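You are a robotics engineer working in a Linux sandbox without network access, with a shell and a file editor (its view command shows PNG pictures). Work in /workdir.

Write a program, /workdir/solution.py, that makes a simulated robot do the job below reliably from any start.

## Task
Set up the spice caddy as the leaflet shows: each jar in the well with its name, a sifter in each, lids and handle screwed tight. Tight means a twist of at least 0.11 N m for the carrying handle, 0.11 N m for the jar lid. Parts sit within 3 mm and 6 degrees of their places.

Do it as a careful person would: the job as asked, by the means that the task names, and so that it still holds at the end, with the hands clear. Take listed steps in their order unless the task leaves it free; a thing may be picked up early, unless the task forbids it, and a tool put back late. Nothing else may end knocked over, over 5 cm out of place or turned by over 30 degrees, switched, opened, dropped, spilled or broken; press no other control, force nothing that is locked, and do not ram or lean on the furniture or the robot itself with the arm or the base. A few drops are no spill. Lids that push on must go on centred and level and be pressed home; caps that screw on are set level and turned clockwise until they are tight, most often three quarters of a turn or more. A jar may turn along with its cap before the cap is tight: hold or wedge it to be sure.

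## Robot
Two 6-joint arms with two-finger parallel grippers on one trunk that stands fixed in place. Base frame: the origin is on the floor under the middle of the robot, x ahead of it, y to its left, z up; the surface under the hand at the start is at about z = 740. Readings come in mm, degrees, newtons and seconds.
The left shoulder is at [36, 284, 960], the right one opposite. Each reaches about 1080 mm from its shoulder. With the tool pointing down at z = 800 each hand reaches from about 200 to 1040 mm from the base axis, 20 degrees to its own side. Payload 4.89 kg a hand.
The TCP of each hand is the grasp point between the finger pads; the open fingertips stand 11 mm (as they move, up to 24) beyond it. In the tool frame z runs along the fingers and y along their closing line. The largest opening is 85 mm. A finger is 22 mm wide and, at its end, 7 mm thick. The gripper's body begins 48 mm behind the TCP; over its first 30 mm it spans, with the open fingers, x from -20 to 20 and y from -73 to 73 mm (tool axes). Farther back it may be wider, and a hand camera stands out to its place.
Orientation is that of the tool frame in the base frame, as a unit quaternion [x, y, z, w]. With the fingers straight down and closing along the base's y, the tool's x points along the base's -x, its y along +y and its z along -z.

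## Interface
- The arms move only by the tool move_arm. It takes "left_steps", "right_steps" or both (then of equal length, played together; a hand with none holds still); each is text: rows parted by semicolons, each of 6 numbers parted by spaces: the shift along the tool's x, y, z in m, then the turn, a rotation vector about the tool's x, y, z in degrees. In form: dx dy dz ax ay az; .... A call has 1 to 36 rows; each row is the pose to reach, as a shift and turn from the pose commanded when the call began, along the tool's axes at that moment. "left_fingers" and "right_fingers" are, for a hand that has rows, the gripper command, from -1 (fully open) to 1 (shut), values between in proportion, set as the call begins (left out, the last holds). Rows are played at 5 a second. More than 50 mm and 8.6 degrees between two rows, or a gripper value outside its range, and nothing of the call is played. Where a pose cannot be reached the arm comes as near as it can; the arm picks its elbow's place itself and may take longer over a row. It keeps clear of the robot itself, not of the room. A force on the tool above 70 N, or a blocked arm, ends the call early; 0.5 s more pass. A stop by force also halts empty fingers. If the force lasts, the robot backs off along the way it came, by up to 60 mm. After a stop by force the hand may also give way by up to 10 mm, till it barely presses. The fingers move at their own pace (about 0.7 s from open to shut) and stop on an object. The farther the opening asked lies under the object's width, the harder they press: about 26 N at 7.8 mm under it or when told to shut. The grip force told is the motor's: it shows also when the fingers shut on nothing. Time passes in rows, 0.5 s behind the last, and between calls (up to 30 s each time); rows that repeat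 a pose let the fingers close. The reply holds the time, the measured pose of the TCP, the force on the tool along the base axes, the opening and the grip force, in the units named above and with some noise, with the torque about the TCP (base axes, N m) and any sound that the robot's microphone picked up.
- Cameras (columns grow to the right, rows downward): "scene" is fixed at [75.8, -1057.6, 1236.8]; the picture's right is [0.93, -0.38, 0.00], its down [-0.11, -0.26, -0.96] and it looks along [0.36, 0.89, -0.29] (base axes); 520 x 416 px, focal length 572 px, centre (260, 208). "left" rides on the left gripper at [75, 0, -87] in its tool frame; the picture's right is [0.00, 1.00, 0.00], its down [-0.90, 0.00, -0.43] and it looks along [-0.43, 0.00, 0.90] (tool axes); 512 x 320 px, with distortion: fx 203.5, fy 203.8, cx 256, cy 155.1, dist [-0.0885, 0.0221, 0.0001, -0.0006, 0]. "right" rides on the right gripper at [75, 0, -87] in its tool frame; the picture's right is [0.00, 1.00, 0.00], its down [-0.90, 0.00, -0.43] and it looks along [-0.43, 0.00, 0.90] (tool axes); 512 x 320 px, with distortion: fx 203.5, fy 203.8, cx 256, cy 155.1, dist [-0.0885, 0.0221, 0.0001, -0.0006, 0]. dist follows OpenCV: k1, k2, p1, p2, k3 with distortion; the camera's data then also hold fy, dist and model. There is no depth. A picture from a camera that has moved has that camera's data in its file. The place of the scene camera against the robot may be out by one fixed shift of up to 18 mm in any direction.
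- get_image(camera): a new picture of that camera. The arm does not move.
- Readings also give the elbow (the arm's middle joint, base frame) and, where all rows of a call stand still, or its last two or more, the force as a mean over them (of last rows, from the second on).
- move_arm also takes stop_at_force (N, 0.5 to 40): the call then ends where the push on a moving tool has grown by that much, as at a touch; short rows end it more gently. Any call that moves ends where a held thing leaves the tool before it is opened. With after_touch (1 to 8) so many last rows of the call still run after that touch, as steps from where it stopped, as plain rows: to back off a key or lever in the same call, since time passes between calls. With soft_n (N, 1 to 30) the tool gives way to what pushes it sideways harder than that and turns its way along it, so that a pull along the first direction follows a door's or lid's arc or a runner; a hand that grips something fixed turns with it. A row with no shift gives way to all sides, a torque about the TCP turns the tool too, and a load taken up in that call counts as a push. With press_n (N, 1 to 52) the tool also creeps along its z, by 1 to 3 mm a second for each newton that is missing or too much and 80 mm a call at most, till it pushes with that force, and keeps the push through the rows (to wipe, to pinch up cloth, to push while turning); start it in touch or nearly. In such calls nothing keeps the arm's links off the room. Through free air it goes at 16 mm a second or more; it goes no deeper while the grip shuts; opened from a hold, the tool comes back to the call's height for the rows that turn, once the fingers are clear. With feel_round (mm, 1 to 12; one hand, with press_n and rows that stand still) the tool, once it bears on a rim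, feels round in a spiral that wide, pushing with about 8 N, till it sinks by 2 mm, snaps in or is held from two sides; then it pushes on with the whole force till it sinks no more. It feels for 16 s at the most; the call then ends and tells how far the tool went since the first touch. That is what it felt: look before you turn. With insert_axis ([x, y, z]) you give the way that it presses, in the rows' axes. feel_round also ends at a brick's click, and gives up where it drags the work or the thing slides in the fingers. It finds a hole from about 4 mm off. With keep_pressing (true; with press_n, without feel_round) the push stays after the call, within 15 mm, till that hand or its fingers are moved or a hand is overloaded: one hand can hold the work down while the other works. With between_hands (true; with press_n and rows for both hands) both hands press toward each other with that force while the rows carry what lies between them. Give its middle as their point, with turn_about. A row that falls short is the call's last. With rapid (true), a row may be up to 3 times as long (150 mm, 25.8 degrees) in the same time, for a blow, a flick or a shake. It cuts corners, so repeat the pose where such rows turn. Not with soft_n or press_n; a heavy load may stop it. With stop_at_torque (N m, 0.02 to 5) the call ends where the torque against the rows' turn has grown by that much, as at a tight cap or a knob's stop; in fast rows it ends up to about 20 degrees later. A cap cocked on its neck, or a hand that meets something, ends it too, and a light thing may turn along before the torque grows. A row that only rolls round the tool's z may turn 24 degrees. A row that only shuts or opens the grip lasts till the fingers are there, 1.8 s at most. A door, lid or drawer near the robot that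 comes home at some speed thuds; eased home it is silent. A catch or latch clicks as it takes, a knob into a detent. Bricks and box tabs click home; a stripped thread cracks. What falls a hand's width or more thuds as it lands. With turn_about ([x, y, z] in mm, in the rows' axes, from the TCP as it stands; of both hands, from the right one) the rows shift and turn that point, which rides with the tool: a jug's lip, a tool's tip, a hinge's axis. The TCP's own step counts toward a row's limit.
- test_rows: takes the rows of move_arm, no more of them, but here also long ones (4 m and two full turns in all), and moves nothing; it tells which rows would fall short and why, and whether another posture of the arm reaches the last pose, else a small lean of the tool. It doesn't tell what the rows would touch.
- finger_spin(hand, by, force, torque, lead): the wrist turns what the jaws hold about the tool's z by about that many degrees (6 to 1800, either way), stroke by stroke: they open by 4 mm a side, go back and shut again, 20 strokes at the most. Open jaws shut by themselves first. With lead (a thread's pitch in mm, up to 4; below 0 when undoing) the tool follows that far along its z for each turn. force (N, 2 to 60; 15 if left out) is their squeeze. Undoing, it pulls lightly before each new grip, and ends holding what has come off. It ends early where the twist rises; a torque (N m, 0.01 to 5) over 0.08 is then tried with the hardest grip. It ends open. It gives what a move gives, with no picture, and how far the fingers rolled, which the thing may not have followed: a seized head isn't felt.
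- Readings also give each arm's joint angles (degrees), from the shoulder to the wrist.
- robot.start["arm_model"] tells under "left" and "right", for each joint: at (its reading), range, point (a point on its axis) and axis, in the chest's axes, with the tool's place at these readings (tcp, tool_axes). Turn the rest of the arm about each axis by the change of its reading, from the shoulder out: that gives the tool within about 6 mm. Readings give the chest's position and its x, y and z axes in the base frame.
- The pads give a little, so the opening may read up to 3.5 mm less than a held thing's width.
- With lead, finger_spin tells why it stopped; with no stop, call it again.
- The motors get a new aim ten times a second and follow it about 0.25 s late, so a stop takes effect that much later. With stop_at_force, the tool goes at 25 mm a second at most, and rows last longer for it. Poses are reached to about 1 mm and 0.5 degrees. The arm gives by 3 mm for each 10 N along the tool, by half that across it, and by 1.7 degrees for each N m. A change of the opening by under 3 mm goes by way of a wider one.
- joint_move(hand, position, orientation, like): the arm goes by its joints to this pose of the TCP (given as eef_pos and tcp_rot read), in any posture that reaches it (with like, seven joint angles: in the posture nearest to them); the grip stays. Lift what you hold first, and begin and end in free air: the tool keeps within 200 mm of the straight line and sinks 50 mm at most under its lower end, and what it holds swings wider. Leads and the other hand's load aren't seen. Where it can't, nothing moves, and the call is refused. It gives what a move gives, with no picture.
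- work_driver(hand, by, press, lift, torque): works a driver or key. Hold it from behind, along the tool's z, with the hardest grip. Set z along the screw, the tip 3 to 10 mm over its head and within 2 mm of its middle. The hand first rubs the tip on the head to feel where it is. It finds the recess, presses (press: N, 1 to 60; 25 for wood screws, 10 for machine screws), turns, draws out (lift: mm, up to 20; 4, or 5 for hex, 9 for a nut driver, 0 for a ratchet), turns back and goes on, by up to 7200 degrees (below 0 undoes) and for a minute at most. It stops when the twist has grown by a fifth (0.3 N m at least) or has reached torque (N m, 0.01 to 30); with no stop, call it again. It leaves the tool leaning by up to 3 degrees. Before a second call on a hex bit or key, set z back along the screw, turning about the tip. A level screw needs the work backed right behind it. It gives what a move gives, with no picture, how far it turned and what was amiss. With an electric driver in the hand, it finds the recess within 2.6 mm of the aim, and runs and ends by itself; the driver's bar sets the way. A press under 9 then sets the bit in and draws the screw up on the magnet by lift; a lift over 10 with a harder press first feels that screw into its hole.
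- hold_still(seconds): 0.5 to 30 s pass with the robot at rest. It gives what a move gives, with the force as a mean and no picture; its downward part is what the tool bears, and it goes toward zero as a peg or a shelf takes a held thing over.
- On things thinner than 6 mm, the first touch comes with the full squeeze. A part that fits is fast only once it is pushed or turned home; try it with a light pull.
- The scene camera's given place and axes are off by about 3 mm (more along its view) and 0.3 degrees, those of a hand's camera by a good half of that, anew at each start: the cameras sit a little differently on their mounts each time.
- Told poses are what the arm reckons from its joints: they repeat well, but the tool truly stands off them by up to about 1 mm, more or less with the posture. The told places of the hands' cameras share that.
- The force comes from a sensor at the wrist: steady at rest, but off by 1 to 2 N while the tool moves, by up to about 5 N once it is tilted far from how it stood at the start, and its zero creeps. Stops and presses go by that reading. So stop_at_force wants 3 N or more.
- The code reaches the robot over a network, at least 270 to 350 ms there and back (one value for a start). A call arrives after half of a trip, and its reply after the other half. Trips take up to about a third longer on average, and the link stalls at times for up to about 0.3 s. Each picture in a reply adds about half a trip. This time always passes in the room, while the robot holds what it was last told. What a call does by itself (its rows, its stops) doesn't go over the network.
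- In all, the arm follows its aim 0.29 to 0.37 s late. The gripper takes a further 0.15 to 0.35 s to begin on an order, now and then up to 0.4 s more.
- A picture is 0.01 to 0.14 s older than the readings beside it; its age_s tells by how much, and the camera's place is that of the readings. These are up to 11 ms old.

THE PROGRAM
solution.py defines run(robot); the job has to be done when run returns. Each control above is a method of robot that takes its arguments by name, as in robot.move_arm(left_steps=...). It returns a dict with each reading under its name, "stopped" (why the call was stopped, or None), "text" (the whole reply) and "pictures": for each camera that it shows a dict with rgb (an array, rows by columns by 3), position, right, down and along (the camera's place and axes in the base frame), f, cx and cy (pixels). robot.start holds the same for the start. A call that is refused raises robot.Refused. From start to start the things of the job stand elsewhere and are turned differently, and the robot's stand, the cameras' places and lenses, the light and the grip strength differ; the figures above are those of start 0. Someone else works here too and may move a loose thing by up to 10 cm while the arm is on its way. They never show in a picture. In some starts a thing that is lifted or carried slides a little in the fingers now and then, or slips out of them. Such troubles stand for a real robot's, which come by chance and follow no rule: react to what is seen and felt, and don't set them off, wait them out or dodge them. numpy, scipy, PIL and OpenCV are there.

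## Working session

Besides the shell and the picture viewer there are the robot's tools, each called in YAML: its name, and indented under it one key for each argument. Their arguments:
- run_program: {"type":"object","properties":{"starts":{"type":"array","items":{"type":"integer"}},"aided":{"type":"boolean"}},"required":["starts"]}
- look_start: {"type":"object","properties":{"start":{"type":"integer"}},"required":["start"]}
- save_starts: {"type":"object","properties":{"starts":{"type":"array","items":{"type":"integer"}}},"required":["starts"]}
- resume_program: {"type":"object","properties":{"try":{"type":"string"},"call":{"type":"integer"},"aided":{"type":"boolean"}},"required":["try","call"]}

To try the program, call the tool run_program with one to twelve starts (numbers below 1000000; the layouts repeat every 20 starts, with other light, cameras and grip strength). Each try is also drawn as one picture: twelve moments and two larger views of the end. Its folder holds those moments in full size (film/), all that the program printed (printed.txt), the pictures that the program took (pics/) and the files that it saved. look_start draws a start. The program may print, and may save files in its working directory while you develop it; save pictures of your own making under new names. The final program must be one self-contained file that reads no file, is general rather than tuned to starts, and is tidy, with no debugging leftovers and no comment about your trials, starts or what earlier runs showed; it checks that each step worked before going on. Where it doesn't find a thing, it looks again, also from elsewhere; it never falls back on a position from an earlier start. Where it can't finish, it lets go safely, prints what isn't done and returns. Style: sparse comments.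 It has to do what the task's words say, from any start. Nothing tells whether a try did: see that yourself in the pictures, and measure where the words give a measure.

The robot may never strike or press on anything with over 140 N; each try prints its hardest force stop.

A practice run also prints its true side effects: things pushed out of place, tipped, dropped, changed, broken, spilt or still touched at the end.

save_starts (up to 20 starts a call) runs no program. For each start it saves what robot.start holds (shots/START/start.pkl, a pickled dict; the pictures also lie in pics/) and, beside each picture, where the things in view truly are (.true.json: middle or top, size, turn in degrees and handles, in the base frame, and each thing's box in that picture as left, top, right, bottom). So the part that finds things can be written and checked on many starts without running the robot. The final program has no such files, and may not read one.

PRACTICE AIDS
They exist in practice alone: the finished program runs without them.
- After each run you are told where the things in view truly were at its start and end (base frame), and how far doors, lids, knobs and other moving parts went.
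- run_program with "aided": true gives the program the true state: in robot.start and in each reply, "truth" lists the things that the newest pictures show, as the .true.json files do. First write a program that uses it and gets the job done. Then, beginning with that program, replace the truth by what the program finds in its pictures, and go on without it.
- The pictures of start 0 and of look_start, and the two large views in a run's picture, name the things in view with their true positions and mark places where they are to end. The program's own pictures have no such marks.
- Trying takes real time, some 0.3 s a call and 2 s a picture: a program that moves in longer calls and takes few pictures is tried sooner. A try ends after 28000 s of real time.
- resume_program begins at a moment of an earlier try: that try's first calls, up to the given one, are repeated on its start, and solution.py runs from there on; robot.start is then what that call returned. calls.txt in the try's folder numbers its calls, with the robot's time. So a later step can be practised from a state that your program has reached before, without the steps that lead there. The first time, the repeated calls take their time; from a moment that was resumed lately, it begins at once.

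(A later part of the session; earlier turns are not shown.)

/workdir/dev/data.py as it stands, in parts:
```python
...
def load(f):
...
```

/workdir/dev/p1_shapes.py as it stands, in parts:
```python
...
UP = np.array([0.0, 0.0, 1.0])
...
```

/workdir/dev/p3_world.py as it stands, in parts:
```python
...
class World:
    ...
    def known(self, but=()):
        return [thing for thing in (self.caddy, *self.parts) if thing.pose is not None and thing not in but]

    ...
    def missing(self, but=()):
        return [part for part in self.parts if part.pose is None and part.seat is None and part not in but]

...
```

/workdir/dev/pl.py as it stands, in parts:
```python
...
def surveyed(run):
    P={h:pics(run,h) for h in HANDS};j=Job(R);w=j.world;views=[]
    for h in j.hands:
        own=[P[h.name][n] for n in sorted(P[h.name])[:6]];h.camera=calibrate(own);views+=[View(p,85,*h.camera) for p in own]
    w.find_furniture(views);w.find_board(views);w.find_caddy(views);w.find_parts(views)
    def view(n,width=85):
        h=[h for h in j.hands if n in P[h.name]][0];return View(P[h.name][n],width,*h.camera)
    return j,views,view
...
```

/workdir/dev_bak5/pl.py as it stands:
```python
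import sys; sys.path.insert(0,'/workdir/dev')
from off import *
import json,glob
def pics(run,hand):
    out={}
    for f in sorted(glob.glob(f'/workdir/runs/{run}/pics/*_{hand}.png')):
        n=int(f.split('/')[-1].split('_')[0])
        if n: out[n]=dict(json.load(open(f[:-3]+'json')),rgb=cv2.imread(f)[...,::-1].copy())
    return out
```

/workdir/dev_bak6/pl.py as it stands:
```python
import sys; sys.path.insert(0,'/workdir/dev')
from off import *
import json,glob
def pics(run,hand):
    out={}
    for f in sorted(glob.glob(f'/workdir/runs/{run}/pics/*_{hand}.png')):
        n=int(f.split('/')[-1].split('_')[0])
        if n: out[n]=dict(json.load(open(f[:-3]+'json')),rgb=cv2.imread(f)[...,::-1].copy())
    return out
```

```bash
cd /workdir; cat dev/p3_world.py
```

```text
from p2_views import *  #D


# ---------------------------------------------------------------- finding things

class Problem(Exception):
    """A step did not work."""


class Thing:
    def __init__(self, kind, shape, spice=None):
        self.kind, self.shape, self.spice = kind, shape, spice
        self.name = f"{spice} {kind}" if spice else kind
        self.is_disc = kind in ("lid", "sifter")
        self.top = shape.skin[:, 2].max()
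        self.radius = max(solid.half[0] for solid in shape.hull)
        self.least_score = {"lid": 0.125, "jar": 0.07}.get(kind, 0.1)
        self.pose, self.seat = None, None
        self.failures, self.fell_at = 0, None
        self.turned, self.tight = 0.0, False

    @property
    def centre(self):
        return self.pose[:3, 3]

    @property
    def axis(self):
        return self.pose[:3, 2]

    @property
    def tilt(self):
        return angle_between(self.axis, UP)

    def hull(self):
        return [solid.placed(self.pose) for solid in self.shape.hull]

    def move_to(self, pose):
        """Takes a newly seen pose. The two ends of a lid or sifter look alike, so these keep their known sense."""
        reversed_ = self.pose is not None and self.is_disc and pose[:3, 2] @ self.axis < -0.5
        self.pose = pose @ FLIP if reversed_ else pose


class Assembly:
    """The caddy with the parts that sit in it, as one shape."""

    def __init__(self, caddy, parts):
        self.members = [(caddy.shape, np.eye(4))] + [(part.shape, part.seat) for part in parts]

    def outline(self, eye):
        found = []
        for shape, seat in self.members:
            edges = shape.outline(apply(inverse(seat), eye))
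            edges = (edges.reshape(-1, 3) @ seat[:3, :3].T).reshape(edges.shape) + np.r_[seat[:3, 3], np.zeros(6)]
            others = [solid.placed(place) for other, place in self.members if other is not shape for solid in other.hull]
            found.append(edges[~hidden(others, eye, edges[:, :3], 0.7)])
        return np.vstack(found)


class Plan:
    """The work area as seen from above, made from several views."""

    CELL = 4.0
    XS, YS = np.arange(150, 1250, CELL), np.arange(-850, 900, CELL)

    @classmethod
    def total(cls, views, layers, height):
        points = grid(cls.XS, cls.YS, [height]).reshape(len(cls.XS), -1, 3)
        return sum(sample(layer, view.project(points), cv2.BORDER_CONSTANT) for view, layer in zip(views, layers))

    @classmethod
    def match(cls, plan, half_x, half_y, rim, angles):
        """The rectangle that stands out most from its rim: x, y, angle and contrast."""
        reach = np.ceil((np.hypot(half_x, half_y) + rim) / cls.CELL)
        steps = np.arange(-reach, reach + 1) * cls.CELL
        found = []
        for angle in angles:
            over = (np.abs(grid(steps, steps) @ turn(UP * angle)[:2, :2]) - (half_x, half_y)).max(1)
            inner, outer = (over < 0) & (over > -2 * rim), (over > 0) & (over < rim)
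            kernel = (inner / inner.sum() - outer / outer.sum()).reshape(len(steps), -1)
            _, contrast, _, (j, i) = cv2.minMaxLoc(cv2.filter2D(plan, -1, kernel, borderType=cv2.BORDER_CONSTANT))
            found.append((cls.XS[i], cls.YS[j], angle, contrast))
        return max(found, key=lambda entry: entry[3])


def layer(value, known):
    return np.dstack([value * known, known]).astype(np.float32)


def mean_of(total, doubt=0.05):
    return total[..., 0] / (total[..., 1] + doubt)


def share(view, colours):
    return sum(view.colours[name].astype(np.float32) for name in set(colours)) / 255


class World:
    def __init__(self):
        self.board = Thing("board", board_shape())
        self.caddy = Thing("caddy", caddy_shape())
        self.handle = Thing("handle", HandleShape())
        self.jars = [Thing("jar", jar_shape(spice), spice) for spice in WELLS]
        self.sifters = [Thing("sifter", sifter_shape()) for _ in WELLS]
        self.lids = [Thing("lid", lid_shape()) for _ in WELLS]
        self.parts = [*self.jars, self.handle, *self.sifters, *self.lids]
        self.limits, self.walls, self.leaflet = None, [], []

    def known(self, but=()):
        return [thing for thing in (self.caddy, *self.parts) if thing.pose is not None and thing not in but]

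    def hulls(self, but=()):
        return [solid for thing in self.known(but) for solid in thing.hull()]

    def missing(self, but=()):
        return [part for part in self.parts if part.pose is None and part.seat is None and part not in but]

    def seated(self):
        """The parts in the caddy. A jar that is taken out takes its sifter and lid along, and these keep their seats."""
        empty = [WELLS[jar.spice] for jar in self.jars if jar.seat is None]
        return [part for part in self.parts if part.seat is not None and all(abs(part.seat[0, 3] - x) > 20 for x in empty)]

    def stack_at(self, x):
        """The parts that sit at a place along the caddy."""
        return [part for part in self.seated() if abs(part.seat[0, 3] - x) < 20]

    def past_board(self, points):
        """How far points lie outside the board's outline."""
        return (np.abs(apply(inverse(self.board.pose), points)[..., :2]) - self.board.shape.hull[0].half[:2]).max(-1)

    def ground(self, points):
        return np.where(self.past_board(points) < 0, BOARD_Z, TABLE_Z)

    def over_caddy(self, point):
        return (np.abs(apply(inverse(self.caddy.pose), point)[:2]) < (165, 45)).all()

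    def set_caddy(self, pose):
        self.caddy.pose, seated = pose, self.seated()
        for part in self.parts:
            if part.seat is not None:
                part.pose = pose @ part.seat if part in seated else None

    def find_furniture(self, views):
        wood = mean_of(Plan.total(views, [layer(share(v, ["wood"]) - 0.5, v.free()) for v in views], TABLE_Z))
        across = np.cumsum(wood[(Plan.XS > 520) & (Plan.XS < 780)].mean(0))
        right, left = Plan.YS[across.argmin()], Plan.YS[across.argmax()]
        sides = np.abs(np.abs(Plan.YS - (left + right) / 2) - 0.35 * (left - right)) < 100
        back = Plan.XS[np.cumsum(wood[:, sides].mean(1) + 0.2 * (wood[:, sides] != 0).mean(1)).argmax()]
        if not 1000 < left - right < 1400:
            raise Problem("the table's edges were not found")
        self.limits = np.array([[back - 800, right], [back, left]])
        self.walls = [box((-500, 2000), (left, 2000), (0, 2000)), box((back, 2000), (-2000, 2000), (0, 2000)),
                      box((-500, 2000), (-2000, right), (0, TABLE_Z)), box((-500, back - 800), (-2000, 2000), (0, TABLE_Z))]
        inside = (Plan.XS[:, None] < back) & (Plan.XS[:, None] > back - 400) & (Plan.YS > right) & (Plan.YS < left)
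        x, y, angle, contrast = Plan.match(-wood * inside, 95, 210, 16, range(-20, 21))
        self.leaflet = []
        if contrast > 0.3:
            stand = pose_of((x, y, TABLE_Z), turn(UP * angle)) @ pose_of((-95, 0, 0))
            self.leaflet = [box((0, 30), (-212, 212), (0, 308)).placed(stand @ pose_of(rotation=turn((0, 30, 0)))),
                            box((50, 195), (-212, 212), (0, 90)).placed(stand),
                            box((110, 195), (-212, 212), (0, 200)).placed(stand)]

    def masks(self, view):
        """The pixels that the hand leaves free, and those of them that have the table behind them."""
        if view.masks is None:
            free = view.free()
            view.masks = free, free & ~view.cover(self.walls) & ~view.cover(self.leaflet, 6)
        return view.masks

    @property
    def side_table(self):
        (_, right), (back, _) = self.limits
        return box((back - 705, back), (right - 300, right + 6), (TABLE_Z - 3, TABLE_Z + 1))

    def on_side_table(self, view):
        """The pixels that are lighter or darker than the grey side table behind them."""
        over, light = self.masks(view)[0] & view.cover([self.side_table], 0), colour_features(view.image)[2]
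        grey = over & (share(view, NEUTRAL) > 0.5)
        return over & (np.abs(light - np.median(light[grey])) > 0.25) if grey.any() else grey

    def find_board(self, views):
        layers = [layer(np.clip(v.wood[1] - colour_features(v.image)[1] - 0.02, -0.08, 0.08),
                        share(v, ["wood"]) * self.masks(v)[1]) for v in views]
        x, y, angle, contrast = Plan.match(mean_of(Plan.total(views, layers, BOARD_Z), 0.5), 140, 360, 24, range(-30, 31))
        if contrast < 0.02:
            raise Problem("the board was not found")
        self.board.pose = fit(self.board.shape, pose_of((x, y, BOARD_Z), turn(UP * angle)), views, FLAT)[0]

    def find_caddy(self, views):
        colours = (*self.caddy.shape.colours, "pale")
        plan = mean_of(Plan.total(views, [layer(share(v, colours), self.masks(v)[1]) for v in views], BOARD_Z + 25), 0.3)
        x, y, angle, _ = Plan.match(plan, 164, 42, 24, range(0, 180, 2))

        def labels_match(pose):
            return sum(sample(view.colours[LABELS[spice]], view.project(apply(pose, grid([place], [-34, -31, -28], [0])))[None],
                              cv2.BORDER_CONSTANT).mean() for view in views for spice, place in WELLS.items())

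        rough = max((pose_of((x, y, BOARD_Z + 33), turn(UP * (angle + flip))) for flip in (0, 180)), key=labels_match)
        starts = [pose_of(rough[:3, 3], turn((0, lean, 0)) @ rough[:3, :3]) for lean in (0, -3, -12)]
        pose, agree, count = max((fit(Assembly(self.caddy, self.seated()), start, views, (9, 9, 5, 2, 2, 5), spreads=WIDE)
                                  for start in starts), key=second)
        note('find_caddy', pose[:3, 3], '%.2f' % agree, count)  #D
        if agree < 0.35 or count < 200:
            return False
        self.set_caddy(pose)
        return True

    def track_caddy(self, *views):
        """Fits the caddy anew near its known place; it may have slid or rocked."""
        shape = Assembly(self.caddy, self.seated())
        loose = [solid for part in self.known(but=[self.caddy]) if part.seat is None for solid in part.hull()]
        pose, agree, count = max((fit(shape, self.caddy.pose, views, freedom, loose, spreads=spreads) for freedom, spreads
                                  in (((2, 2, 1, 0.1, 0.1, 1), NARROW), ((5, 5, 3, 1, 1, 3), WIDE))), key=second)
        note('track_caddy', pose[:3, 3] - self.caddy.centre, turn_vector(pose[:3, :3] @ self.caddy.pose[:3, :3].T), '%.2f' % agree, count)  #D
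        if agree < 0.36 or count < 60:
            return False
        self.set_caddy(pose)
        return True

    def evidence(self, thing, view, colours, behind):
        """Per pixel: the vote for the thing, and the votes for and against it together."""
        alike = set(colours).union(*(LOOKALIKES.get(name, ()) for name in colours))
        others = self.known(but=[thing])
        confusing = [solid.placed(other.pose) for other in others for solid in other.shape.solids if solid.colour in alike]
        if "dark" in alike:
            confusing += [solid for other in others if other.kind in ("jar", "handle") for solid in other.hull()[1:]]
        matches = share(view, colours)
        free, on_table = self.masks(view)
        if thing.is_disc:
            on_table = on_table | self.on_side_table(view)
        votes = matches * (~view.cover(confusing) & (on_table if "dark" in alike else free))
        against = (1 - matches) * (~view.cover(self.hulls(but=[thing, *behind]), 0) & free)
        return np.dstack([votes, votes + against])

    def rests(self, thing, place):
        """The orientations in which a thing may come to rest at a place, in groups."""
        def spun(lean, span, step, groups):
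            return np.split(np.array([turn(UP * angle) @ turn((0, lean, 0)) for angle in range(0, span, step)]), groups)

        if thing.kind == "jar":
            return spun(0, 90, 15, 2) + spun(90, 360, 10, 6)
        if thing.kind == "handle":
            return [[np.eye(3)]] + spun(87, 360, 3, 1)
        groups = [[np.eye(3)]] + spun(90, 180 if thing.kind == "lid" else 360, 15, 1)
        if abs(self.past_board(place) - 8) < thing.radius:
            out = unit(np.array([self.past_board(place + step) - self.past_board(place) for step in np.eye(3)]))
            groups += [[turn(np.cross(UP, out) * lean)] for lean in (18, 36)]
        return groups

    def settled(self, thing, rotation, places):
        """The places, lowered until the thing touches the ground."""
        skin = thing.shape.skin @ rotation.T
        if not 0.5 < abs(rotation[2, 2]) < 0.99:
            return places + UP * (self.ground(places) - skin[:, 2].min() - places[:, 2])[:, None]
        points = places[:, None] + skin[skin[:, 2] < skin[:, 2].min() + 12][::2]
        return places + UP * (self.ground(points) - points[..., 2]).max(1, keepdims=True)

    def seeds(self, thing, votes, near, reach):
        heights = {"jar": (765, 800), "handle": (762, 880), "lid": (760,), "sifter": (756,)}[thing.kind]
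        sets = list(zip(*votes.values()))[:2 if thing.kind == "jar" else 1]
        plans = [np.mean([mean_of(Plan.total(votes, layers, z), 0.4) for layers in sets], 0) for z in heights]
        plan = np.max([cv2.GaussianBlur(plan, (0, 0), 2.5) for plan in plans], 0)
        peaks = np.argwhere((plan == cv2.dilate(plan, np.ones((11, 11)))) & (plan > 0.15))
        peaks = sorted(peaks, key=lambda peak: -plan[tuple(peak)])
        places = np.array([(Plan.XS[i], Plan.YS[j], TABLE_Z) for i, j in peaks]).reshape(-1, 3)
        on_table = np.all([solid.distance(places) > 5 for solid in self.walls + self.leaflet], 0)
        if near is None:
            return places[on_table]
        rolled_aside = thing.is_disc & (self.side_table.distance(places) < 0)
        return places[(on_table | rolled_aside) & (np.linalg.norm((places - near)[:, :2], axis=1) < reach)]

    def votes(self, thing, views, behind=()):
        return {view: [self.evidence(thing, view, colours, behind) for colours in PROBES[thing.name]] for view in views}

    def search(self, thing, views, near=None, reach=0, tries=2):
        """Poses on the table that may be the thing's, with their scores, the best first."""
        votes, found = self.votes(thing, views), []
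        for seed in self.seeds(thing, votes, near, reach)[:tries]:
            spot = seed + UP * 32
            closest = sorted(views, key=lambda v: np.linalg.norm(v.eye - spot) + 300 * (not v.shows(spot[None])[0]))
            found.append(self.examine(thing, seed, {view: votes[view] for view in closest[:5]}))
        return sorted(found, key=lambda result: -result[0])

    def cocked(self, thing, x):
        """Poses in which a thing may stick askew in a seat."""
        return [self.caddy.pose @ pose_of((x, 0, 0), turn(UP * angle)) @ pose_of((out, 0, up), turn((0, lean, 0)))
                for angle in range(0, 360, 45) for out, up, lean in COCKED[thing.kind]]

    def search_aloft(self, thing, views, near):
        """The score and pose of a thing that may lean on others or lie on them, at any angle."""
        votes, others = self.votes(thing, views, behind=[self.caddy]), self.hulls(but=[thing])
        steps = np.arange(-140, 141, 5.0)
        space = grid(near[0] + steps, near[1] + steps, np.arange(TABLE_Z + 5, TABLE_Z + 200, 5))
        density = mean_of(sum(sample(layers[0], view.project(space.reshape(len(steps), -1, 3)), cv2.BORDER_CONSTANT)
                              for view, layers in votes.items()), 0.6) ** 3
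        density = density.ravel() * np.all([solid.distance(space) > 0 for solid in others], 0)
        peak = space[gaussian_filter(density.reshape(len(steps), len(steps), -1), thing.radius / 10, mode="constant").argmax()]
        if VERBOSE: print('peak', peak)  #D
        mark, options = next(iter(PROBES[thing.name].values())).mean(0), []
        for rotation in orientations(*{"jar": (25, 30), "handle": (9, 90)}.get(thing.kind, (20, 90))):
            place = peak - rotation @ mark
            for step in (3,) if thing.kind == "handle" else (8, 3):
                places = place + step * grid(*[(-1, 0, 1)] * 3)
                scores = self.colour_scores(thing, rotation, places, votes).mean(0)
                place = places[scores.argmax()]
            if self.has_room(thing, pose_of(place, rotation), 12):
                options.append((scores.max(), pose_of(place, rotation)))
        poses = [pose for _, pose in sorted(options, key=first, reverse=True)]
        poses = poses[:22] + [pose for pose in poses[22:] if pose[2, 2] > 0.8][:18]
        for x in WELLS.values():
            if all(part.kind not in (thing.kind, "lid") for part in self.stack_at(x)):
                poses += self.cocked(thing, x)
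        fits = [fit(thing.shape, pose, views, (6, 6, 6, 12, 12, 12), others, spreads=WIDE)[0] for pose in poses]
        return max((self.judge(thing, pose, votes) for pose in fits), key=first, default=(0.0, None))

    def has_room(self, thing, pose, overlap):
        """Whether a thing could lie so without reaching into the ground or into something else."""
        skin = apply(pose, thing.shape.skin)
        solids = self.hulls(but=[thing, self.caddy]) + self.leaflet + [CADDY_FLOOR.placed(self.caddy.pose)]
        return (skin[:, 2] - self.ground(skin)).min() > -overlap - 6 and all(
            solid.distance(np.vstack([skin, pose[:3, 3]])).min() > -overlap for solid in solids)

    @staticmethod
    def colour_scores(thing, rotation, places, votes):
        probes = list(PROBES[thing.name].values())[:1 if thing.kind == "handle" and rotation[2, 2] > 0.9 else 2]
        return np.array([mean_of(sum(sample(layers[i], view.project(places[:, None] + points @ rotation.T),
                                            cv2.BORDER_CONSTANT).mean(1) for view, layers in votes.items()), 0.1)
                         for i, points in enumerate(probes)])

    def judge(self, thing, pose, votes):
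        """Refines a pose and scores it by its colours and edges."""
        pose, agree, count = self.refine(thing, pose, list(votes))
        main, *partial = self.colour_scores(thing, pose[:3, :3], pose[None, :3, 3], votes)[:, 0]
        colour = main * np.prod([0.3 + 0.7 * np.tanh(6 * part) for part in partial])
        # A jar may look like the caddy behind it, and much on the side table looks like a lid.
        if thing.kind == "jar" and agree > 0.4 and count > 100 and self.over_caddy(pose[:3, 3]):
            colour = max(colour, 0.6)
        elif pose[1, 3] < self.limits[0, 1]:
            colour /= 2
        if VERBOSE: print('    ', thing.name, pose[:3, 3], pose[:3, 2], '%.2f %.2f' % (colour, agree), count)  #D
        return colour * (agree - 0.17) * count / (count + 10) * self.has_room(thing, pose, 8), pose

    def reconsider(self, thing, pose, votes):
        """Judges a pose, and for a lid or sifter on the table the other ways to lie flat or lean at that place."""
        found = [self.judge(thing, pose, votes)]
        place, sense = found[0][1][:3, 3], DOWN if pose[2, 2] < -0.5 else np.eye(3)
        if thing.is_disc and place[2] < BOARD_Z + 25:
            for rotation in (group[0] @ sense for group in self.rests(thing, place) if len(group) == 1):
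                score, other = self.judge(thing, pose_of(self.settled(thing, rotation, place[None])[0], rotation), votes)
                found.append((score - (0.12 if thing.kind == "sifter" else 0.05) / len(votes), other))
        return max(found, key=first)

    def examine(self, thing, seed, votes):
        """The score and pose of the best way for a thing to rest near a place."""
        def best_place(rotation, middle, step):
            places = self.settled(thing, rotation, middle + step * grid(range(-2, 3), range(-2, 3), [0]))
            scores = self.colour_scores(thing, rotation, places, votes).mean(0)
            place = places[scores.argmax()]
            return scores.max() + 0.1 * self.has_room(thing, pose_of(place, rotation), 12), rotation, place

        options, mark = [], next(iter(PROBES[thing.name].values())).mean(0)
        for group in self.rests(thing, seed):
            rough = sorted((best_place(r, seed - r @ mark, thing.radius / 3.5) for r in group), key=first)
            options.append(max((best_place(r, best_place(r, place, 4)[2], 1.5) for _, r, place in rough[-3:]), key=first))
        options = sorted(options, key=first)[-6:]
        best = max((self.judge(thing, pose_of(place, rotation), votes) for score, rotation, place in options
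                    if score > options[-1][0] - 0.15), key=first)
        return max(best, self.reconsider(thing, best[1], votes), key=first) if thing.is_disc and best[0] > FAINT else best

    def refine(self, thing, pose, views):
        skin = apply(pose, thing.shape.skin)
        low = skin[skin[:, 2] < max(skin[:, 2].min(), BOARD_Z) + 4]
        leans = self.past_board(low).min() < 2 and self.past_board(pose[:3, 3]) > -3
        return fit(thing.shape, pose, views, LEANING if leans else FLAT, self.hulls(but=[thing]) + self.leaflet[:1],
                   spreads=(4, 3, 3, 2, 1.5, 1.2, 1, 1))

    def track(self, thing, views):
        """Fits a loose thing anew at its known place, or finds it nearby. Tells whether it was seen."""
        score, pose = self.reconsider(thing, thing.pose, self.votes(thing, views))
        note('track', thing.name, pose[:3, 3] - thing.centre, '%.2f' % score)  #D
        if score < (FAINT if np.linalg.norm(pose[:3, 3] - thing.centre) < 3 else SURE):
            score, pose = max([(score, pose)] + self.search(thing, views, thing.centre, 160, 3), key=first)
            note('  search', thing.name, pose[:3, 3] - thing.centre, '%.2f' % score)  #D
            if score < thing.least_score:
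                return False
        thing.move_to(pose)
        return True

    def locate(self, thing, views, near):
        """Looks for a loose thing near a place, however it lies."""
        found = self.search(thing, views, near, 200, 3) + [(thing.least_score, None)]
        if thing.pose is not None:
            found.append(self.judge(thing, thing.pose, self.votes(thing, views)))
        score, pose = max(found, key=first)
        aloft_score, aloft_pose = self.search_aloft(thing, views, near)
        note('locate', thing.name, '%.2f %.2f' % (score, aloft_score), *(p is not None and p[:3, 2:].T.ravel() for p in (pose, aloft_pose)))  #D
        if aloft_score > score + 0.06:
            alike = pose is not None and np.linalg.norm((pose - aloft_pose)[:3, 3]) < 14 and abs(pose[:3, 2] @ aloft_pose[:3, 2]) > 0.94
            pose = pose if alike else aloft_pose
        if pose is None:
            thing.pose = None
        else:
            thing.move_to(pose @ FLIP if thing.is_disc and pose[2, 2] < -0.3 else pose)

    def proves_upside_down(self, part, view):
        """Corrects the pose of a lid or sifter that was taken to be upright and is not."""
        if not part.is_disc or part.tilt > 60 or angle_between(part.axis, view.eye - part.centre) > 55:
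            return False
        note('side', part.name, '%.2f' % (hollowness(part.pose, view) if part.kind == 'lid' else fit_holes(part.pose, view, 3)[1]))  #D
        flipped = hollowness(part.pose, view) > 0.38 if part.kind == "lid" else fit_holes(part.pose, view, 3)[1] < 0.12
        if flipped:
            part.pose = part.pose @ FLIP
            part.move_to(self.reconsider(part, part.pose, self.votes(part, [view]))[1])
        return flipped

    def steady_place(self):
        """A pose close by for a caddy that could tip far over the board's edge, else None."""
        corners, wells = grid((-162, 162), (-40, 40), [-35]), grid(list(WELLS.values()), [0], [-35])
        loose = self.hulls(but=[self.caddy, self.handle])

        def firmness(pose):
            return max(-self.past_board(apply(pose, wells)).max(), self.past_board(apply(pose, corners)).min() + 10)

        if firmness(self.caddy.pose) > 12 or self.past_board(apply(self.caddy.pose, corners)).max() > 90:
            return None
        steps, yaw = np.arange(-35, 36, 5), bearing(self.caddy.pose[:3, 0])
        places = [self.caddy.centre + step for step in grid(steps, steps, [0]) if np.linalg.norm(step) < 38]
        poses = [pose_of((*place[:2], self.ground(place) + 35), turn(UP * (yaw + angle)))
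                 for place in places for angle in (0, -6, 6, -12, 12)]
        poses.sort(key=lambda pose: mismatch(pose, self.caddy.pose) - 2 * min(firmness(pose), 28))
        return next((pose for pose in poses if firmness(pose) > 15
                     and all(solid.distance(apply(pose, self.caddy.shape.skin)).min() > 15 for solid in loose)), None)

    def forget_moved(self, view):
        """Forgets the places of loose things where the view shows bare wood instead."""
        for thing in self.known(but=[self.caddy]):
            points = apply(thing.pose, next(iter(PROBES[thing.name].values())))
            if thing.seat is None and view.shows(points).all() and np.linalg.norm(thing.centre - view.eye) < 450:
                if np.percentile(sample(view.colours["wood"], view.project((points + points.mean(0)) / 2)[None]), 20) > 200:
                    if self.refine(thing, thing.pose, [view])[1] < 0.3:
                        note('forget', thing.name, thing.centre)  #D
                        thing.pose = None

    def find_parts(self, views, but=()):
        """Looks for every loose part whose place is not known."""
        for group in [[part] for part in (*self.jars, self.handle)] + [self.sifters + self.lids]:
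            missing = [part for part in self.missing(but) if part in group]
            found = [(score, name, pose) for name, part in {part.name: part for part in missing}.items()
                     for score, pose in self.search(part, views, tries=len(missing) + 2)]
            for score, name, pose in sorted(found, key=lambda entry: -entry[0]):
                if VERBOSE: print('  cand', name, pose[:3, 3], '%.2f' % score)  #D
                takers = [part for part in missing if part.name == name and part.pose is None]
                apart = all(solid.distance(pose[None, :3, 3])[0] > 3 for solid in self.hulls(but=[self.caddy]))
                if apart: LOG.append((name, score, pose))  #D
                if takers and score > takers[0].least_score and apart:
                    takers[0].pose = pose


def probes(*solids):
    return np.vstack([solid.surface(max(solid.half[0], 10)) for solid in solids])


VERBOSE = False; LOG = []  #D
CADDY_FLOOR = box((-162, 162), (-40, 40), (-70, -24))
# How far out and up the middle of a cocked part is, and its lean.
COCKED = {"jar": ((11, 38, 18), (19, 34, 45), (23, 23, 73)), "sifter": ((3, 81, 22),), "lid": ((3, 85, 20),), "handle": ()}
FAINT, SURE = 0.05, 0.2
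FLAT = (5, 5, 0.1, 0.02, 0.02, 10)
SEATED = (1, 1, 1.5, 0.3, 0.3, 1)
LEANING = (5, 5, 1, 5, 5, 10)
WIDE = (6, 6, 5, 4, 3, 3, 2, 2, 1.5, 1.2, 1, 1)
LOOKALIKES = {"bamboo": ("pale", "yellow"), "pale": ("bamboo",), "yellow": ("bamboo",), "dark": ("white", "blue")}
NEUTRAL = ("dark", "white")
# Points within each part, by the colours that a line of sight to them meets. Later sets show only in part.
PROBES = {
    "lid": {NEUTRAL: probes(cylinder(20.5, -11, 11))},
    "sifter": {NEUTRAL: probes(cylinder(15.5, 0, 6.5))},
    "handle": {("bamboo", "pale"): probes(cylinder(14, 49, 71)), NEUTRAL: probes(cylinder(3, -72, 30))},
    **{f"{spice} jar": {(LABELS[spice], CONTENTS[spice], *LOOKALIKES.get(CONTENTS[spice], ())):
                        probes(box((-19, 19), (-19, 19), (-46, 25))),
                        (LABELS[spice], *LOOKALIKES.get(LABELS[spice], ())): probes(box((-21, 21), (-21, 21), (-10, 12)))} for spice in WELLS},
}
```

```bash
cd /workdir/dev; cat exp.py; echo ------; cat x_inj.py; echo ------; cat x_r2.py; echo -----; cat build.py; echo ----; cat off.py; ls ../runs | tail -40
```

```text
"""python3 exp.py file.py : solution.py = debug build with run replaced by the file's"""
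import sys,subprocess
subprocess.run(['python3','build.py'],cwd='/workdir/dev')
s=open('/workdir/solution.py').read()
open('/workdir/solution.py','w').write(s[:s.index('def run(robot)')]+open(sys.argv[1]).read())
------
def run(robot):
    import pickle
    DEBUG['on']=True
    job=Job(robot);rng=np.random.default_rng(int(abs(robot.start['left_eef_pos'][0])*10)+int(robot.start['pictures']['left']['rgb'].sum()%1000))
    left={'handle':int(rng.random()<.3),'jar':int(rng.random()<.6),'sifter':2,'lid':2}
    orig=job.insert
    def insert(hand,jar):
        k=hand.held.kind
        if left[k] and not hand.held.failures and (k=='handle' or rng.random()<.6):
            left[k]-=1
            p=hand.eased(shifted(hand.pose,UP*rng.uniform(20,70)))
            if k in('lid','sifter'):
                q=p@pose_of(rotation=turn((0,rng.choice([-25,25]),0)))
                if hand.reaches(q): p=q
            hand.move(p);note('INJECT',hand.held.name)
            hand.set_fingers(75);hand.set_fingers(0);hand.check_held()
        return orig(hand,jar)
    job.insert=insert
    try: job.work();job.withdraw()
    finally: pickle.dump(DEBUG['shots'],open('shots.pkl','wb'))
    todo = [step[0] for step in job.open_steps()]
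    print(f"Not done: {'; '.join(todo)}." if todo else "The spice caddy is set up.")
------
def run(robot):
    import pickle
    DEBUG['on']=True
    job=Job(robot);w=job.world;rng=np.random.default_rng(int(abs(robot.start['left_eef_pos'][0])*10)+int(robot.start['pictures']['left']['rgb'].sum()%1000))
    drop={'handle':2,**{j.name:1 for j in w.jars}}
    low=job.lower_into;steps=job.open_steps
    def lower_into(hand,seat):
        k=hand.held.kind
        if drop[hand.held.name]:
            drop[hand.held.name]-=1;hand.held.failures=0
            goal=w.caddy.pose@seat@inverse(hand.grip);h=WAY_IN[k]+rng.uniform(10,35)
            off=rng.normal(0,rng.choice([4,4,20]),2)
            if k=='jar': off=(w.caddy.pose[:3,:3]@(abs(off[0])*np.sign(seat[0,3]),off[1],0))[:2]
            hand.move(shifted(goal,w.caddy.axis*(h+60*(np.hypot(*off)>12))+(*off,0)),settle=2,step=25);note('INJECT drop',k,h,off)
            hand.set_fingers(2*hand.held.radius+12);hand.move(hand.eased(shifted(hand.pose,UP*60)));hand.set_fingers(0);hand.check_held()
        return low(hand,seat)
    job.lower_into=lower_into
    job.open_steps=lambda:(s for s in steps() if 'sifter' not in s[0] and 'lid' not in s[0])
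    try: job.work();job.withdraw()
    finally: pickle.dump(DEBUG['shots'],open('shots.pkl','wb'))
    todo = [step[0] for step in job.open_steps()]
    print(f"Not done: {'; '.join(todo)}." if todo else "Handle and jars are in.")
-----
import sys,re
final='final' in sys.argv
out=''
for f in ('p1_shapes','p2_views','p3_world','p4_arm','p5_job'):
    for l in open(f'/workdir/dev/{f}.py'):
        if l.startswith('from p') or (final and l.rstrip().endswith('#D')): continue
        out+=l
out=re.sub(r'\n{4,}','\n\n\n',out); out=re.sub(r'\n\n\n(    )',r'\n\n\1',out)
open('/workdir/solution.py','w').write(out); compile(out,'s','exec'); print(out.count('\n'),'lines')
----
import sys; sys.path.insert(0,'/workdir/dev')
from dbg import *
from p5_job import *
class R:
    start=pickle.load(open('/workdir/shots/0/start.pkl','rb'))
    def test_rows(**k): return {'text':''}
def state(f):
    s=pickle.load(open(f,'rb'));j=Job(R);w=j.world
    w.caddy.pose,w.board.pose,w.limits=s['caddy'],s['board'],s['limits'];w.walls,w.leaflet=[[Solid(*x) for x in g] for g in s['solids']]
    for p,x in zip(w.parts,s['parts']): p.pose,p.seat=x
    for h,(pose,width,held,grip) in zip(j.hands,s['hands']):
        h.pose,h.grip,h.held=pose,grip,None if held is None else w.parts[held];h.reply=dict(h.reply,**{h.name+'_grip_width':width})
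    return j
025_start13
025_start16
025_start18
025_start2
025_start5
025_start7
026_start1
026_start10
026_start13
026_start16
026_start18
026_start19
026_start2
026_start3
026_start5
026_start7
027_start11
027_start12
027_start13
027_start14
027_start15
027_start17
027_start2
027_start20
027_start4
027_start6
027_start8
027_start9
028_start100
028_start101
028_start102
028_start103
028_start104
028_start105
028_start106
028_start107
028_start108
028_start109
028_start110
028_start111
```

```bash
cd /workdir/dev; cat p4_arm.py; cat ev1.py | head -60; ls ../runs/028_start110
```

```text
from p3_world import *  #D


# ---------------------------------------------------------------- arms

ROLL_LIMIT = 168.0
REACH = 805.0
DOWNWARD_STEP = 25.0


@functools.lru_cache(None)
def gripper_skin(width):
    solids = gripper_solids(width) + [box((40, 100), (-23, 23), (-118, -80))]
    return np.vstack([solid.surface(7 if solid.pose[2, 3] > -25 else 14) for solid in solids])


def gap_to(solids, points, radii=0.0):
    """The least distance of points, or of balls about them, from the solids."""
    middle = points.mean(0)
    size = (np.linalg.norm(points - middle, axis=1) + radii).max()
    near = [solid for solid in solids if solid.distance(middle[None])[0] < size + 60]
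    return min([(solid.distance(points) - radii).min() for solid in near] + [60.0])


class Hand:
    def __init__(self, robot, name):
        self.robot, self.name, self.side = robot, name, 1 if name == "left" else -1
        self.reply = robot.start
        self.base = np.add(robot.start["chest position"], robot.start["arm_model"][name]["point"][0])
        self.offset = np.zeros(3)
        self.pose = self.measured()
        self.camera = ()
        self.held, self.grip = None, None
        self.guard = {}

    def reading(self, name):
        return np.asarray(self.reply[f"{self.name}_{name}"], float)

    @property
    def width(self):
        return float(np.clip(self.reading("grip_width"), 0, 85))

    def measured(self):
        return pose_of(self.reading("eef_pos") + self.offset, Rotation.from_quat(self.reading("tcp_rot")).as_matrix())

    def wrist(self, position, pointing):
        """The wrist's middle, the normal of the arm's plane and the axis of the last joint but one."""
        middle = position - 242 * pointing
        out = middle - self.base
        normal = heading(90 + bearing(out) + self.side * np.degrees(np.arcsin(134 / max(np.hypot(*out[:2]), 135))))
        return middle, normal, unit(np.cross(pointing, normal))

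    def roll_of(self, pose):
        """The last joint's angle, counterclockwise as seen from behind the tool."""
        axis = self.wrist(pose[:3, 3], pose[:3, 2])[2]
        return np.degrees(np.arctan2(-pose[:3, 1] @ axis, -pose[:3, 0] @ axis))

    def posed(self, position, pointing, roll):
        x = -turn(-pointing * roll) @ self.wrist(position, pointing)[2]
        return pose_of(position, np.stack([x, np.cross(pointing, x), pointing], 1))

    def stretch(self, pose):
        middle, normal, axis = self.wrist(pose[:3, 3], pose[:3, 2])
        return middle - 100 * axis + 134 * self.side * normal - self.base

    @staticmethod
    def upper_arm(stretch):
        along = np.clip((425 ** 2 - 392 ** 2 + stretch @ stretch) / (2 * np.linalg.norm(stretch)), 0, 425)
        return unit(stretch) * along + unit(UP - unit(stretch) * unit(stretch)[2]) * np.sqrt(425 ** 2 - along ** 2)

    def reaches(self, pose):
        stretch, normal = self.stretch(pose), self.wrist(pose[:3, 3], pose[:3, 2])[1]
        outward, forearm = np.cross(normal, UP), stretch - self.upper_arm(stretch)
        bend = np.arctan2(pose[:3, 2] @ outward, -pose[2, 2]) - np.arctan2(forearm @ outward, -forearm[2])
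        return (180 < np.linalg.norm(stretch) < REACH and stretch @ outward > 100 and np.degrees(bend) < 70
                and abs(self.roll_of(pose)) <= ROLL_LIMIT and abs(pose[:3, 2] @ normal) < 0.88)

    def eased(self, pose):
        """The pose, leaning outward if it is too far away."""
        position, pointing = pose[:3, 3], pose[:3, 2]
        normal = self.wrist(position, pointing)[1]
        leaning = (self.posed(position, turn(-normal * lean) @ pointing, self.roll_of(pose)) for lean in range(0, 40, 3))
        return next((each for each in leaning if np.linalg.norm(self.stretch(each)) < REACH), pose)

    def links(self, pose):
        """Balls that hold the wrist and the forearm: middles and radii."""
        middle, _, axis = self.wrist(pose[:3, 3], pose[:3, 2])
        stretch = self.stretch(pose)
        joints = [middle + 60 * pose[:3, 2], middle, middle - 100 * axis, self.base + stretch,
                  self.base + self.upper_arm(stretch)]
        between = np.vstack([np.linspace(a, b, count)[:-1] for a, b, count in zip(joints, joints[1:], (2, 4, 4, 10))])
        return np.vstack([between, joints[1:]]), np.r_[np.full(len(between), 46.0), 66, 66, 66, 80]

    def skin(self, pose, width):
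        return apply(pose, gripper_skin(round(width)))

    def solids(self, pose):
        balls = [Solid(pose_of(middle), (radius,) * 3, True) for middle, radius in zip(*self.links(pose))]
        parts = gripper_solids(round(self.width)) + [box((40, 100), (-23, 23), (-118, -80))]
        return balls + [solid.placed(pose) for solid in parts]

    def call(self, rows, opening=None, **options):
        """Plays rows of shifts and turns. Tells whether they were stopped."""
        options[f"{self.name}_steps"] = self.text(rows)
        if opening is not None:
            options[f"{self.name}_fingers"] = float(np.clip(1 - opening / 42.5, -1, 1))
        self.reply = self.robot.move_arm(**options)
        DEBUG['clock'] = self.reply['clock']  #D
        extra = [l for l in self.reply['text'].split('\n') if not l.startswith(('clock', 'chest', 'left_', 'right_')) and 'joints allow' not in l]  #D
        if extra or len(options) > 1: note('   ', self.name, [k for k in options if 'steps' not in k], self.reading('eef_pos'), 'F', self.reading('wrist_force'), 'Tz %.3f' % self.reading('wrist_torque')[2], 'w', self.width, self.reading('grasp_force'), extra)  #D
        return bool(self.reply["stopped"]) or "out of reach" in self.reply["text"]

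    @staticmethod
    def text(rows):
        return "; ".join(" ".join(f"{value:.6f}" for value in np.r_[row[:3] / 1000, row[3:]]) for row in rows)

    def line_to(self, start, goal, step=45.0):
        """Poses along a straight line, with the last joint kept inside its range."""
        ends = [np.r_[pose[:3, 3], pose[:3, 2], self.roll_of(pose)] for pose in (start, goal)]
        for count in itertools.count(max(int(np.ceil(np.linalg.norm(ends[1][:3] - ends[0][:3]) / step)), 1)):
            poses = [self.posed(p[:3], unit(p[3:6]), p[6]) for p in np.linspace(*ends, count + 1)]
            if all(np.trace(a[:3, :3].T @ b[:3, :3]) > 1 + 2 * np.cos(np.radians(8.3)) for a, b in zip(poses, poses[1:])):
                return poses[1:]

    def rows_to(self, poses):
        """Rows for as many of the poses as one call takes."""
        steps = [inverse(self.pose) @ pose for pose in poses[:36]]
        rows = (np.r_[step[:3, 3], turn_vector(step)] for step in steps)
        return list(itertools.takewhile(lambda row: np.linalg.norm(row[3:]) < 165, rows))

    def path(self, goals, step=45.0):
        return [pose for a, b in zip((self.pose, *goals), goals)
                for pose in self.line_to(a, b, min(step, DOWNWARD_STEP) if b[2, 3] < a[2, 3] - 20 else step)]

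    def can_follow(self, *goals):
        """Asks the robot whether the arm gets along a way."""
        poses, rows = self.path(goals), [np.zeros(6)]
        for index in np.unique(np.linspace(0, len(poses) - 1, 30).astype(int)):
            step = inverse(self.pose) @ poses[index]
            turns = [turn_vector(step) - full * unit(turn_vector(step)) for full in (0, 360)]
            rows.append(np.r_[step[:3, 3], min(turns, key=lambda vector: np.linalg.norm(vector - rows[-1][3:]))])
        text = self.robot.test_rows(**{f"{self.name}_steps": self.text(rows[1:])})["text"]
        if "fall short" in text: note('  TEST', goals[-1][:3, 3], goals[-1][:3, 2], text[:150])  #D
        return "fall short" not in text

    def check_held(self):
        if self.held and self.width < 2 * self.held.radius - 8:
            part, self.held = self.held, None
            part.fell_at = self.pose[:3, 3]
            raise Problem(f"the {part.name} slipped out of the fingers")

    def move(self, *goals, opening=None, settle=0, step=45.0):
        """Goes through free air. Once it has met something there, it goes slowly and stops at a touch."""
        poses = self.path(goals, step)
        poses += poses[-1:] * settle
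        while poses:
            rows = self.rows_to(poses)
            stopped = self.call(rows, opening, **self.guard)
            self.pose = self.measured() if stopped else poses[len(rows) - 1]
            poses, opening = poses[len(rows):], None
            if self.reply["stopped"]:
                self.guard = {"stop_at_force": 15}
            self.check_held()
            if stopped:
                raise Problem(f"the {self.name} arm was stopped ({self.reply['stopped'] or 'out of reach'})")

    def feel(self, goal, force=5.0, step=5.0):
        """Goes straight to the goal or until it touches. Returns the way that is left."""
        start = self.pose
        poses = self.line_to(start, goal, max(step, np.linalg.norm(goal[:3, 3] - start[:3, 3]) / 35))
        left = 0.0
        way = unit(goal[:3, 3] - start[:3, 3])
        if self.call(self.rows_to(poses), stop_at_force=force):
            left = max((goal[:3, 3] - self.measured()[:3, 3]) @ way, 0.01)
        self.pose = shifted(goal, -left * way)
        self.check_held()
        return left

    def roll(self, angle, step=23.0, pitch=0.0, **options):
        """Rolls clockwise about the tool's axis. Returns the angle made and whether it was stopped."""
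        count = int(np.ceil(abs(angle) / step))
        rows = np.linspace(0, 1, count + 1)[1:, None] * (0, 0, pitch * angle / 360, 0, 0, angle)
        stopped = self.call(rows, **options)
        if stopped:
            angle = self.roll_of(self.pose) - self.roll_of(self.measured())
        self.pose = self.pose @ pose_of(UP * pitch * angle / 360, turn(UP * angle))
        return angle, stopped

    def set_fingers(self, opening):
        self.call(np.zeros((1, 6)), opening)

    def close_on(self, part, opening):
        self.set_fingers(0)
        if not -4.5 < self.width - 2 * part.radius < 2.5:
            self.set_fingers(opening)
            raise Problem(f"the {part.name} was not gripped squarely")

    def picture(self):
        reply = self.robot.get_image(camera=self.name)
        DEBUG['truth'] = reply.get('truth')  #D
        DEBUG['shots'].append(dict(reply['pictures'][self.name], hand=self.name, width=self.width, truth=reply.get('truth'), tag='', held=self.held and self.held.name, grip=self.grip))  #D
        note('pic', len(DEBUG['shots']) - 1, self.name)  #D
        return reply["pictures"][self.name]

    def view_of(self, picture):
        view = View(picture, self.width, *self.camera)
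        if self.held:
            view.blockers += [solid.placed(view.tool @ self.grip) for solid in self.held.shape.hull]
        return view

    def look(self):
        """Takes a picture at rest, whose camera place also tells the hand's pose."""
        view = self.view_of(self.picture())
        self.pose, self.offset = view.tool, view.tool[:3, 3] - self.reading("eef_pos")
        return view
from dbg import *
import time
sel=[int(a) for a in sys.argv[1:] if a.isdigit()];p3_world.VERBOSE='v' in sys.argv
NM={'handle':'carrying handle','lid':'jar lid','sifter':'sifter insert','caddy':'spice caddy'}
for f in runs():
    if sel and int(f.split('start')[1].split('/')[0]) not in sel: continue
    n,S,T=load(f); t0=time.time();V,M=mkviews(S);B=board_of(n,T);LOG.clear()
    w=World();w.find_furniture(V[:8]);w.find_board(V[:8]);ok=w.find_caddy(V[:8]);t1=time.time();w.find_parts(V[:8])
    pickle.dump(w,open(f'/tmp/w{n}.pkl','wb'))
    lf=[t for t in T if 'leaf' in t['name']]
    print(n,'t %.1f %.1f'%(t1-t0,time.time()-t1),'leaf',w.leaflet and lf and w.leaflet[0].pose[:2,3]-lf[0]['centre'][:2],ok)
    for t in T:
        if t['name'] not in SH: continue
        c=[p for p in w.known() if NM.get(p.name,p.name)==t['name']]
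        if not c: print('   MISSING',t['name'],t['centre']);continue
        p=min(c,key=lambda p:np.linalg.norm(p.centre-t['centre']));e=p.centre-t['centre']-UP*12*(p.kind=='caddy')
        dy=wrap(bearing(p.pose[:3,0])-t['yaw'],90 if p.kind=='jar' else 360) if p.kind in('jar','caddy') and t['tilt']<10 else 0
        if np.linalg.norm(e)>5 or abs(p.tilt-t['tilt'])>10 or abs(dy)>5: print('   ',t['name'],t['centre'],t['tilt'],e,'tilt %.0f dyaw %.1f'%(p.tilt,dy))
    good=[s for nm,s,P in LOG if any(np.linalg.norm(P[:3,3]-t['centre'])<15 and t['name']==NM.get(nm,nm) for t in T)]
    print('    min good %.2f'%min(good),'bad',[(nm,round(float(s),2)) for nm,s,P in LOG if s not in good and s>.05])
calls.txt
film
film.png
pics
printed.txt
solution.py
```

```bash
cd /workdir/dev; cat dbg.py; ls ../shots ../shots/0 ../shots/0/pics; ls ../runs | cut -d_ -f1 | uniq -c; ls -d ../runs/023* ../runs/024*
```

```text
import sys; sys.path.insert(0,'/workdir/dev')
from p3_world import *
import p3_world
from data import *
np.set_printoptions(suppress=True,precision=2,linewidth=200)
def mkviews(S):
    M={h:calibrate([p for p in S if p['hand']==h and p['width']>84][:4]) for h in HANDS}
    V=[]
    for p in S:
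        v=View(p,p['width'],*M[p['hand']]);v.hand=p['hand'];v.tag=p['tag'];v.p=p;V.append(v)
    return V,M
def crop(view,items,centre,size=50,z=5,gam=.7,txt=''):
    c=view.project(np.asarray(centre,float)).round()
    A=np.array([[z,0,-(c[0]-size)*z],[0,z,-(c[1]-size)*z]],float)
    im=cv2.warpAffine(view.image[...,::-1].copy(),A,(int(2*size*z),int(2*size*z)),flags=cv2.INTER_CUBIC)
    im=(255*(np.clip(im,0,255)/255)**gam).astype(np.uint8)
    for k,(shape,pose) in enumerate(items):
        e=visible_edges(shape,pose,view,[])
        for q in view.project(apply(pose,e[:,:3])):
            q=A@np.r_[q,1]
            cv2.circle(im,(int(q[0]*16),int(q[1]*16)),14,[(255,255,0),(255,0,255),(0,255,0)][k%3],-1,cv2.LINE_AA,4)
    cv2.putText(im,txt,(2,12),0,.42,(0,255,255),1)
    return im
def sheet(ims,n,f='/tmp/a.png'):
    ims=list(ims)
    while len(ims)%n: ims.append(ims[0]*0)
    cv2.imwrite(f,np.vstack([np.hstack(ims[i:i+n]) for i in range(0,len(ims),n)]))
SH={'spice caddy':caddy_shape(),'carrying handle':HandleShape(),'jar lid':lid_shape(),'sifter insert':sifter_shape(),**{k+' jar':jar_shape(k) for k in WELLS}}
def board_of(n,T):
    b=[t for t in T if 'board' in t['name']]
    return np.array(b[0]['centre'][:2])
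def tpose(t,B):
    c=np.array(t['centre'],float);R=turn(UP*t['yaw'])
    if t['name']=='spice caddy': return pose_of(c+[0,0,12],turn([0,-t['tilt'],0])@R)
    if 2<t['tilt']<60:
        d=c[:2]-B;o=np.abs(d)-(140,360);k=o.argmax();out=np.zeros(3);out[k]=np.sign(d[k])
        R=turn(np.cross(UP,out)*t['tilt'])@R
    return pose_of(c,R)

PAL={'wood':(60,70,90),'bamboo':(0,140,255),'pale':(160,230,255),'dark':(120,0,120),'white':(255,255,255),'red':(0,0,255),'green':(0,220,0),'blue':(255,60,0),'yellow':(0,255,255)}
def cmap(v): return sum(v.colours[k][...,None]/255*np.array(c) for k,c in PAL.items()).astype(np.uint8)
def loadrun(r):
    S=pickle.load(open(f'/workdir/runs/{r}/shots.pkl','rb'))
    M={h:calibrate([p for p in S if p['hand']==h][:6]) for h in HANDS}
    V=[]
    for i,p in enumerate(S):
        v=View(p,p['width'],*M[p['hand']]);v.p=p;v.n=i;V.append(v)
    return V
../shots:
0
1
10
11
12
13
14
15
16
17
18
19
2
3
4
5
6
7
8
9

../shots/0:
pics
start.pkl

../shots/0/pics:
000_left.json
000_left.png
000_left.true.json
000_right.json
000_right.png
000_right.true.json
000_scene.json
000_scene.png
000_scene.true.json
      1 003
      1 004
      1 005
      1 006
      1 007
      1 008
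      1 009
      1 010
      1 011
      4 012
     12 013
      3 014
      3 015
     12 016
      1 017
      1 018
     12 019
     12 020
      1 021
     12 022
     12 023
      2 024
      8 025
     10 026
     12 027
     12 028
../runs/023_start60
../runs/023_start61
../runs/023_start62
../runs/023_start63
../runs/023_start64
../runs/023_start65
../runs/023_start69
../runs/023_start71
../runs/023_start74
../runs/023_start76
../runs/023_start78
../runs/023_start98
../runs/024_start0
../runs/024_start22
```

```bash
cd /workdir/dev; cat data.py; cat > ev6.py <<'EOF'
from pl import *
import re
NM={'handle':'carrying handle','lid':'jar lid','sifter':'sifter insert','caddy':'spice caddy'}
def truth(n):
    T=[]
    for c in ('scene','left','right'):
        d=json.load(open(f'/workdir/shots/{n%20}/pics/000_{c}.true.json'))
        d=d if isinstance(d,list) else d.get('things',d)
        for t in d:
            if 'centre' in t and not any(u['name']==t['name'] and np.linalg.norm(np.subtract(u['centre'],t['centre']))<3 for u in T): T.append(t)
    return T
for run in sys.argv[1:]:
    n=int(run.split('start')[1]);T=truth(n)
    j,views,view=surveyed(run);w=j.world;out=[]
    for t in T:
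        if t['name'] not in SH: continue
        c=[p for p in w.known() if NM.get(p.name,p.name)==t['name']]
        if not c: out.append(('MISSING',t['name']));continue
        p=min(c,key=lambda p:np.linalg.norm(p.centre-t['centre']));e=p.centre-t['centre']-UP*12*(p.kind=='caddy')
        if np.linalg.norm(e)>5 or abs(p.tilt-t['tilt'])>10: out.append((t['name'],t['tilt'],e.round().tolist(),round(p.tilt)))
    print(run,sum(t['name'] in SH for t in T),[p.name for p in w.missing()],out,flush=True)
EOF
A=$(cd ../runs; ls -d 028_*); B=$(cd ../runs; ls -d 027_start1[2-7] 026_start1[3689] 023_start7[468] 023_start98)
(time OMP_NUM_THREADS=1 python3 ev6.py $A > /tmp/e6a.txt 2>&1) & OMP_NUM_THREADS=1 python3 ev6.py $B > /tmp/e6b.txt 2>&1; wait; cat /tmp/e6a.txt /tmp/e6b.txt
```

```text
import pickle,glob,numpy as np,json
def runs(): return sorted(glob.glob('/workdir/runs/01[23]_start*/shots.pkl'),key=lambda f:int(f.split('start')[1].split('/')[0]))
def load(f):
    S=pickle.load(open(f,'rb')); n=int(f.split('start')[1].split('/')[0]); T={}
    for p in S:
        for t in p['truth'] or []:
            if 'tilt' in t: T[(t['name'],round(t['centre'][0]/1),round(t['centre'][1]/1))]=t
    for g in glob.glob(f'/workdir/shots/{n%20}/pics/*.true.json'):
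        for t in json.load(open(g))['things']:
            if 'board' in t['name'] or 'leaf' in t['name']: T[(t['name'],0,0)]=t
    out=[]
    for t in T.values():
        if not any(o['name']==t['name'] and np.linalg.norm(np.subtract(o['centre'],t['centre']))<8 for o in out): out.append(t)
    return n,S,out
028_start100 14 [] []
028_start101 14 [] []
028_start102 14 [] []
028_start103 14 [] []
028_start104 14 [] [('chives jar', 0, [3.0, -2.0, -3.0], 0)]
028_start105 14 [] []
028_start106 14 [] []
028_start107 14 ['garlic jar'] [('MISSING', 'garlic jar')]
028_start108 14 [] []
028_start109 14 [] []
028_start110 14 [] [('carrying handle', 87, [-1.0, -5.0, 1.0], 87)]
028_start111 14 [] []
023_start74 14 [] []
023_start76 14 [] []
023_start78 14 [] []
023_start98 14 [] []
026_start13 14 [] []
026_start16 14 [] []
026_start18 14 [] []
026_start19 14 [] []
027_start12 14 [] []
027_start13 14 [] []
027_start14 14 [] []
027_start15 14 [] []
027_start17 14 [] []
real	5m41.659s
user	5m32.024s
sys	0m4.614s
```

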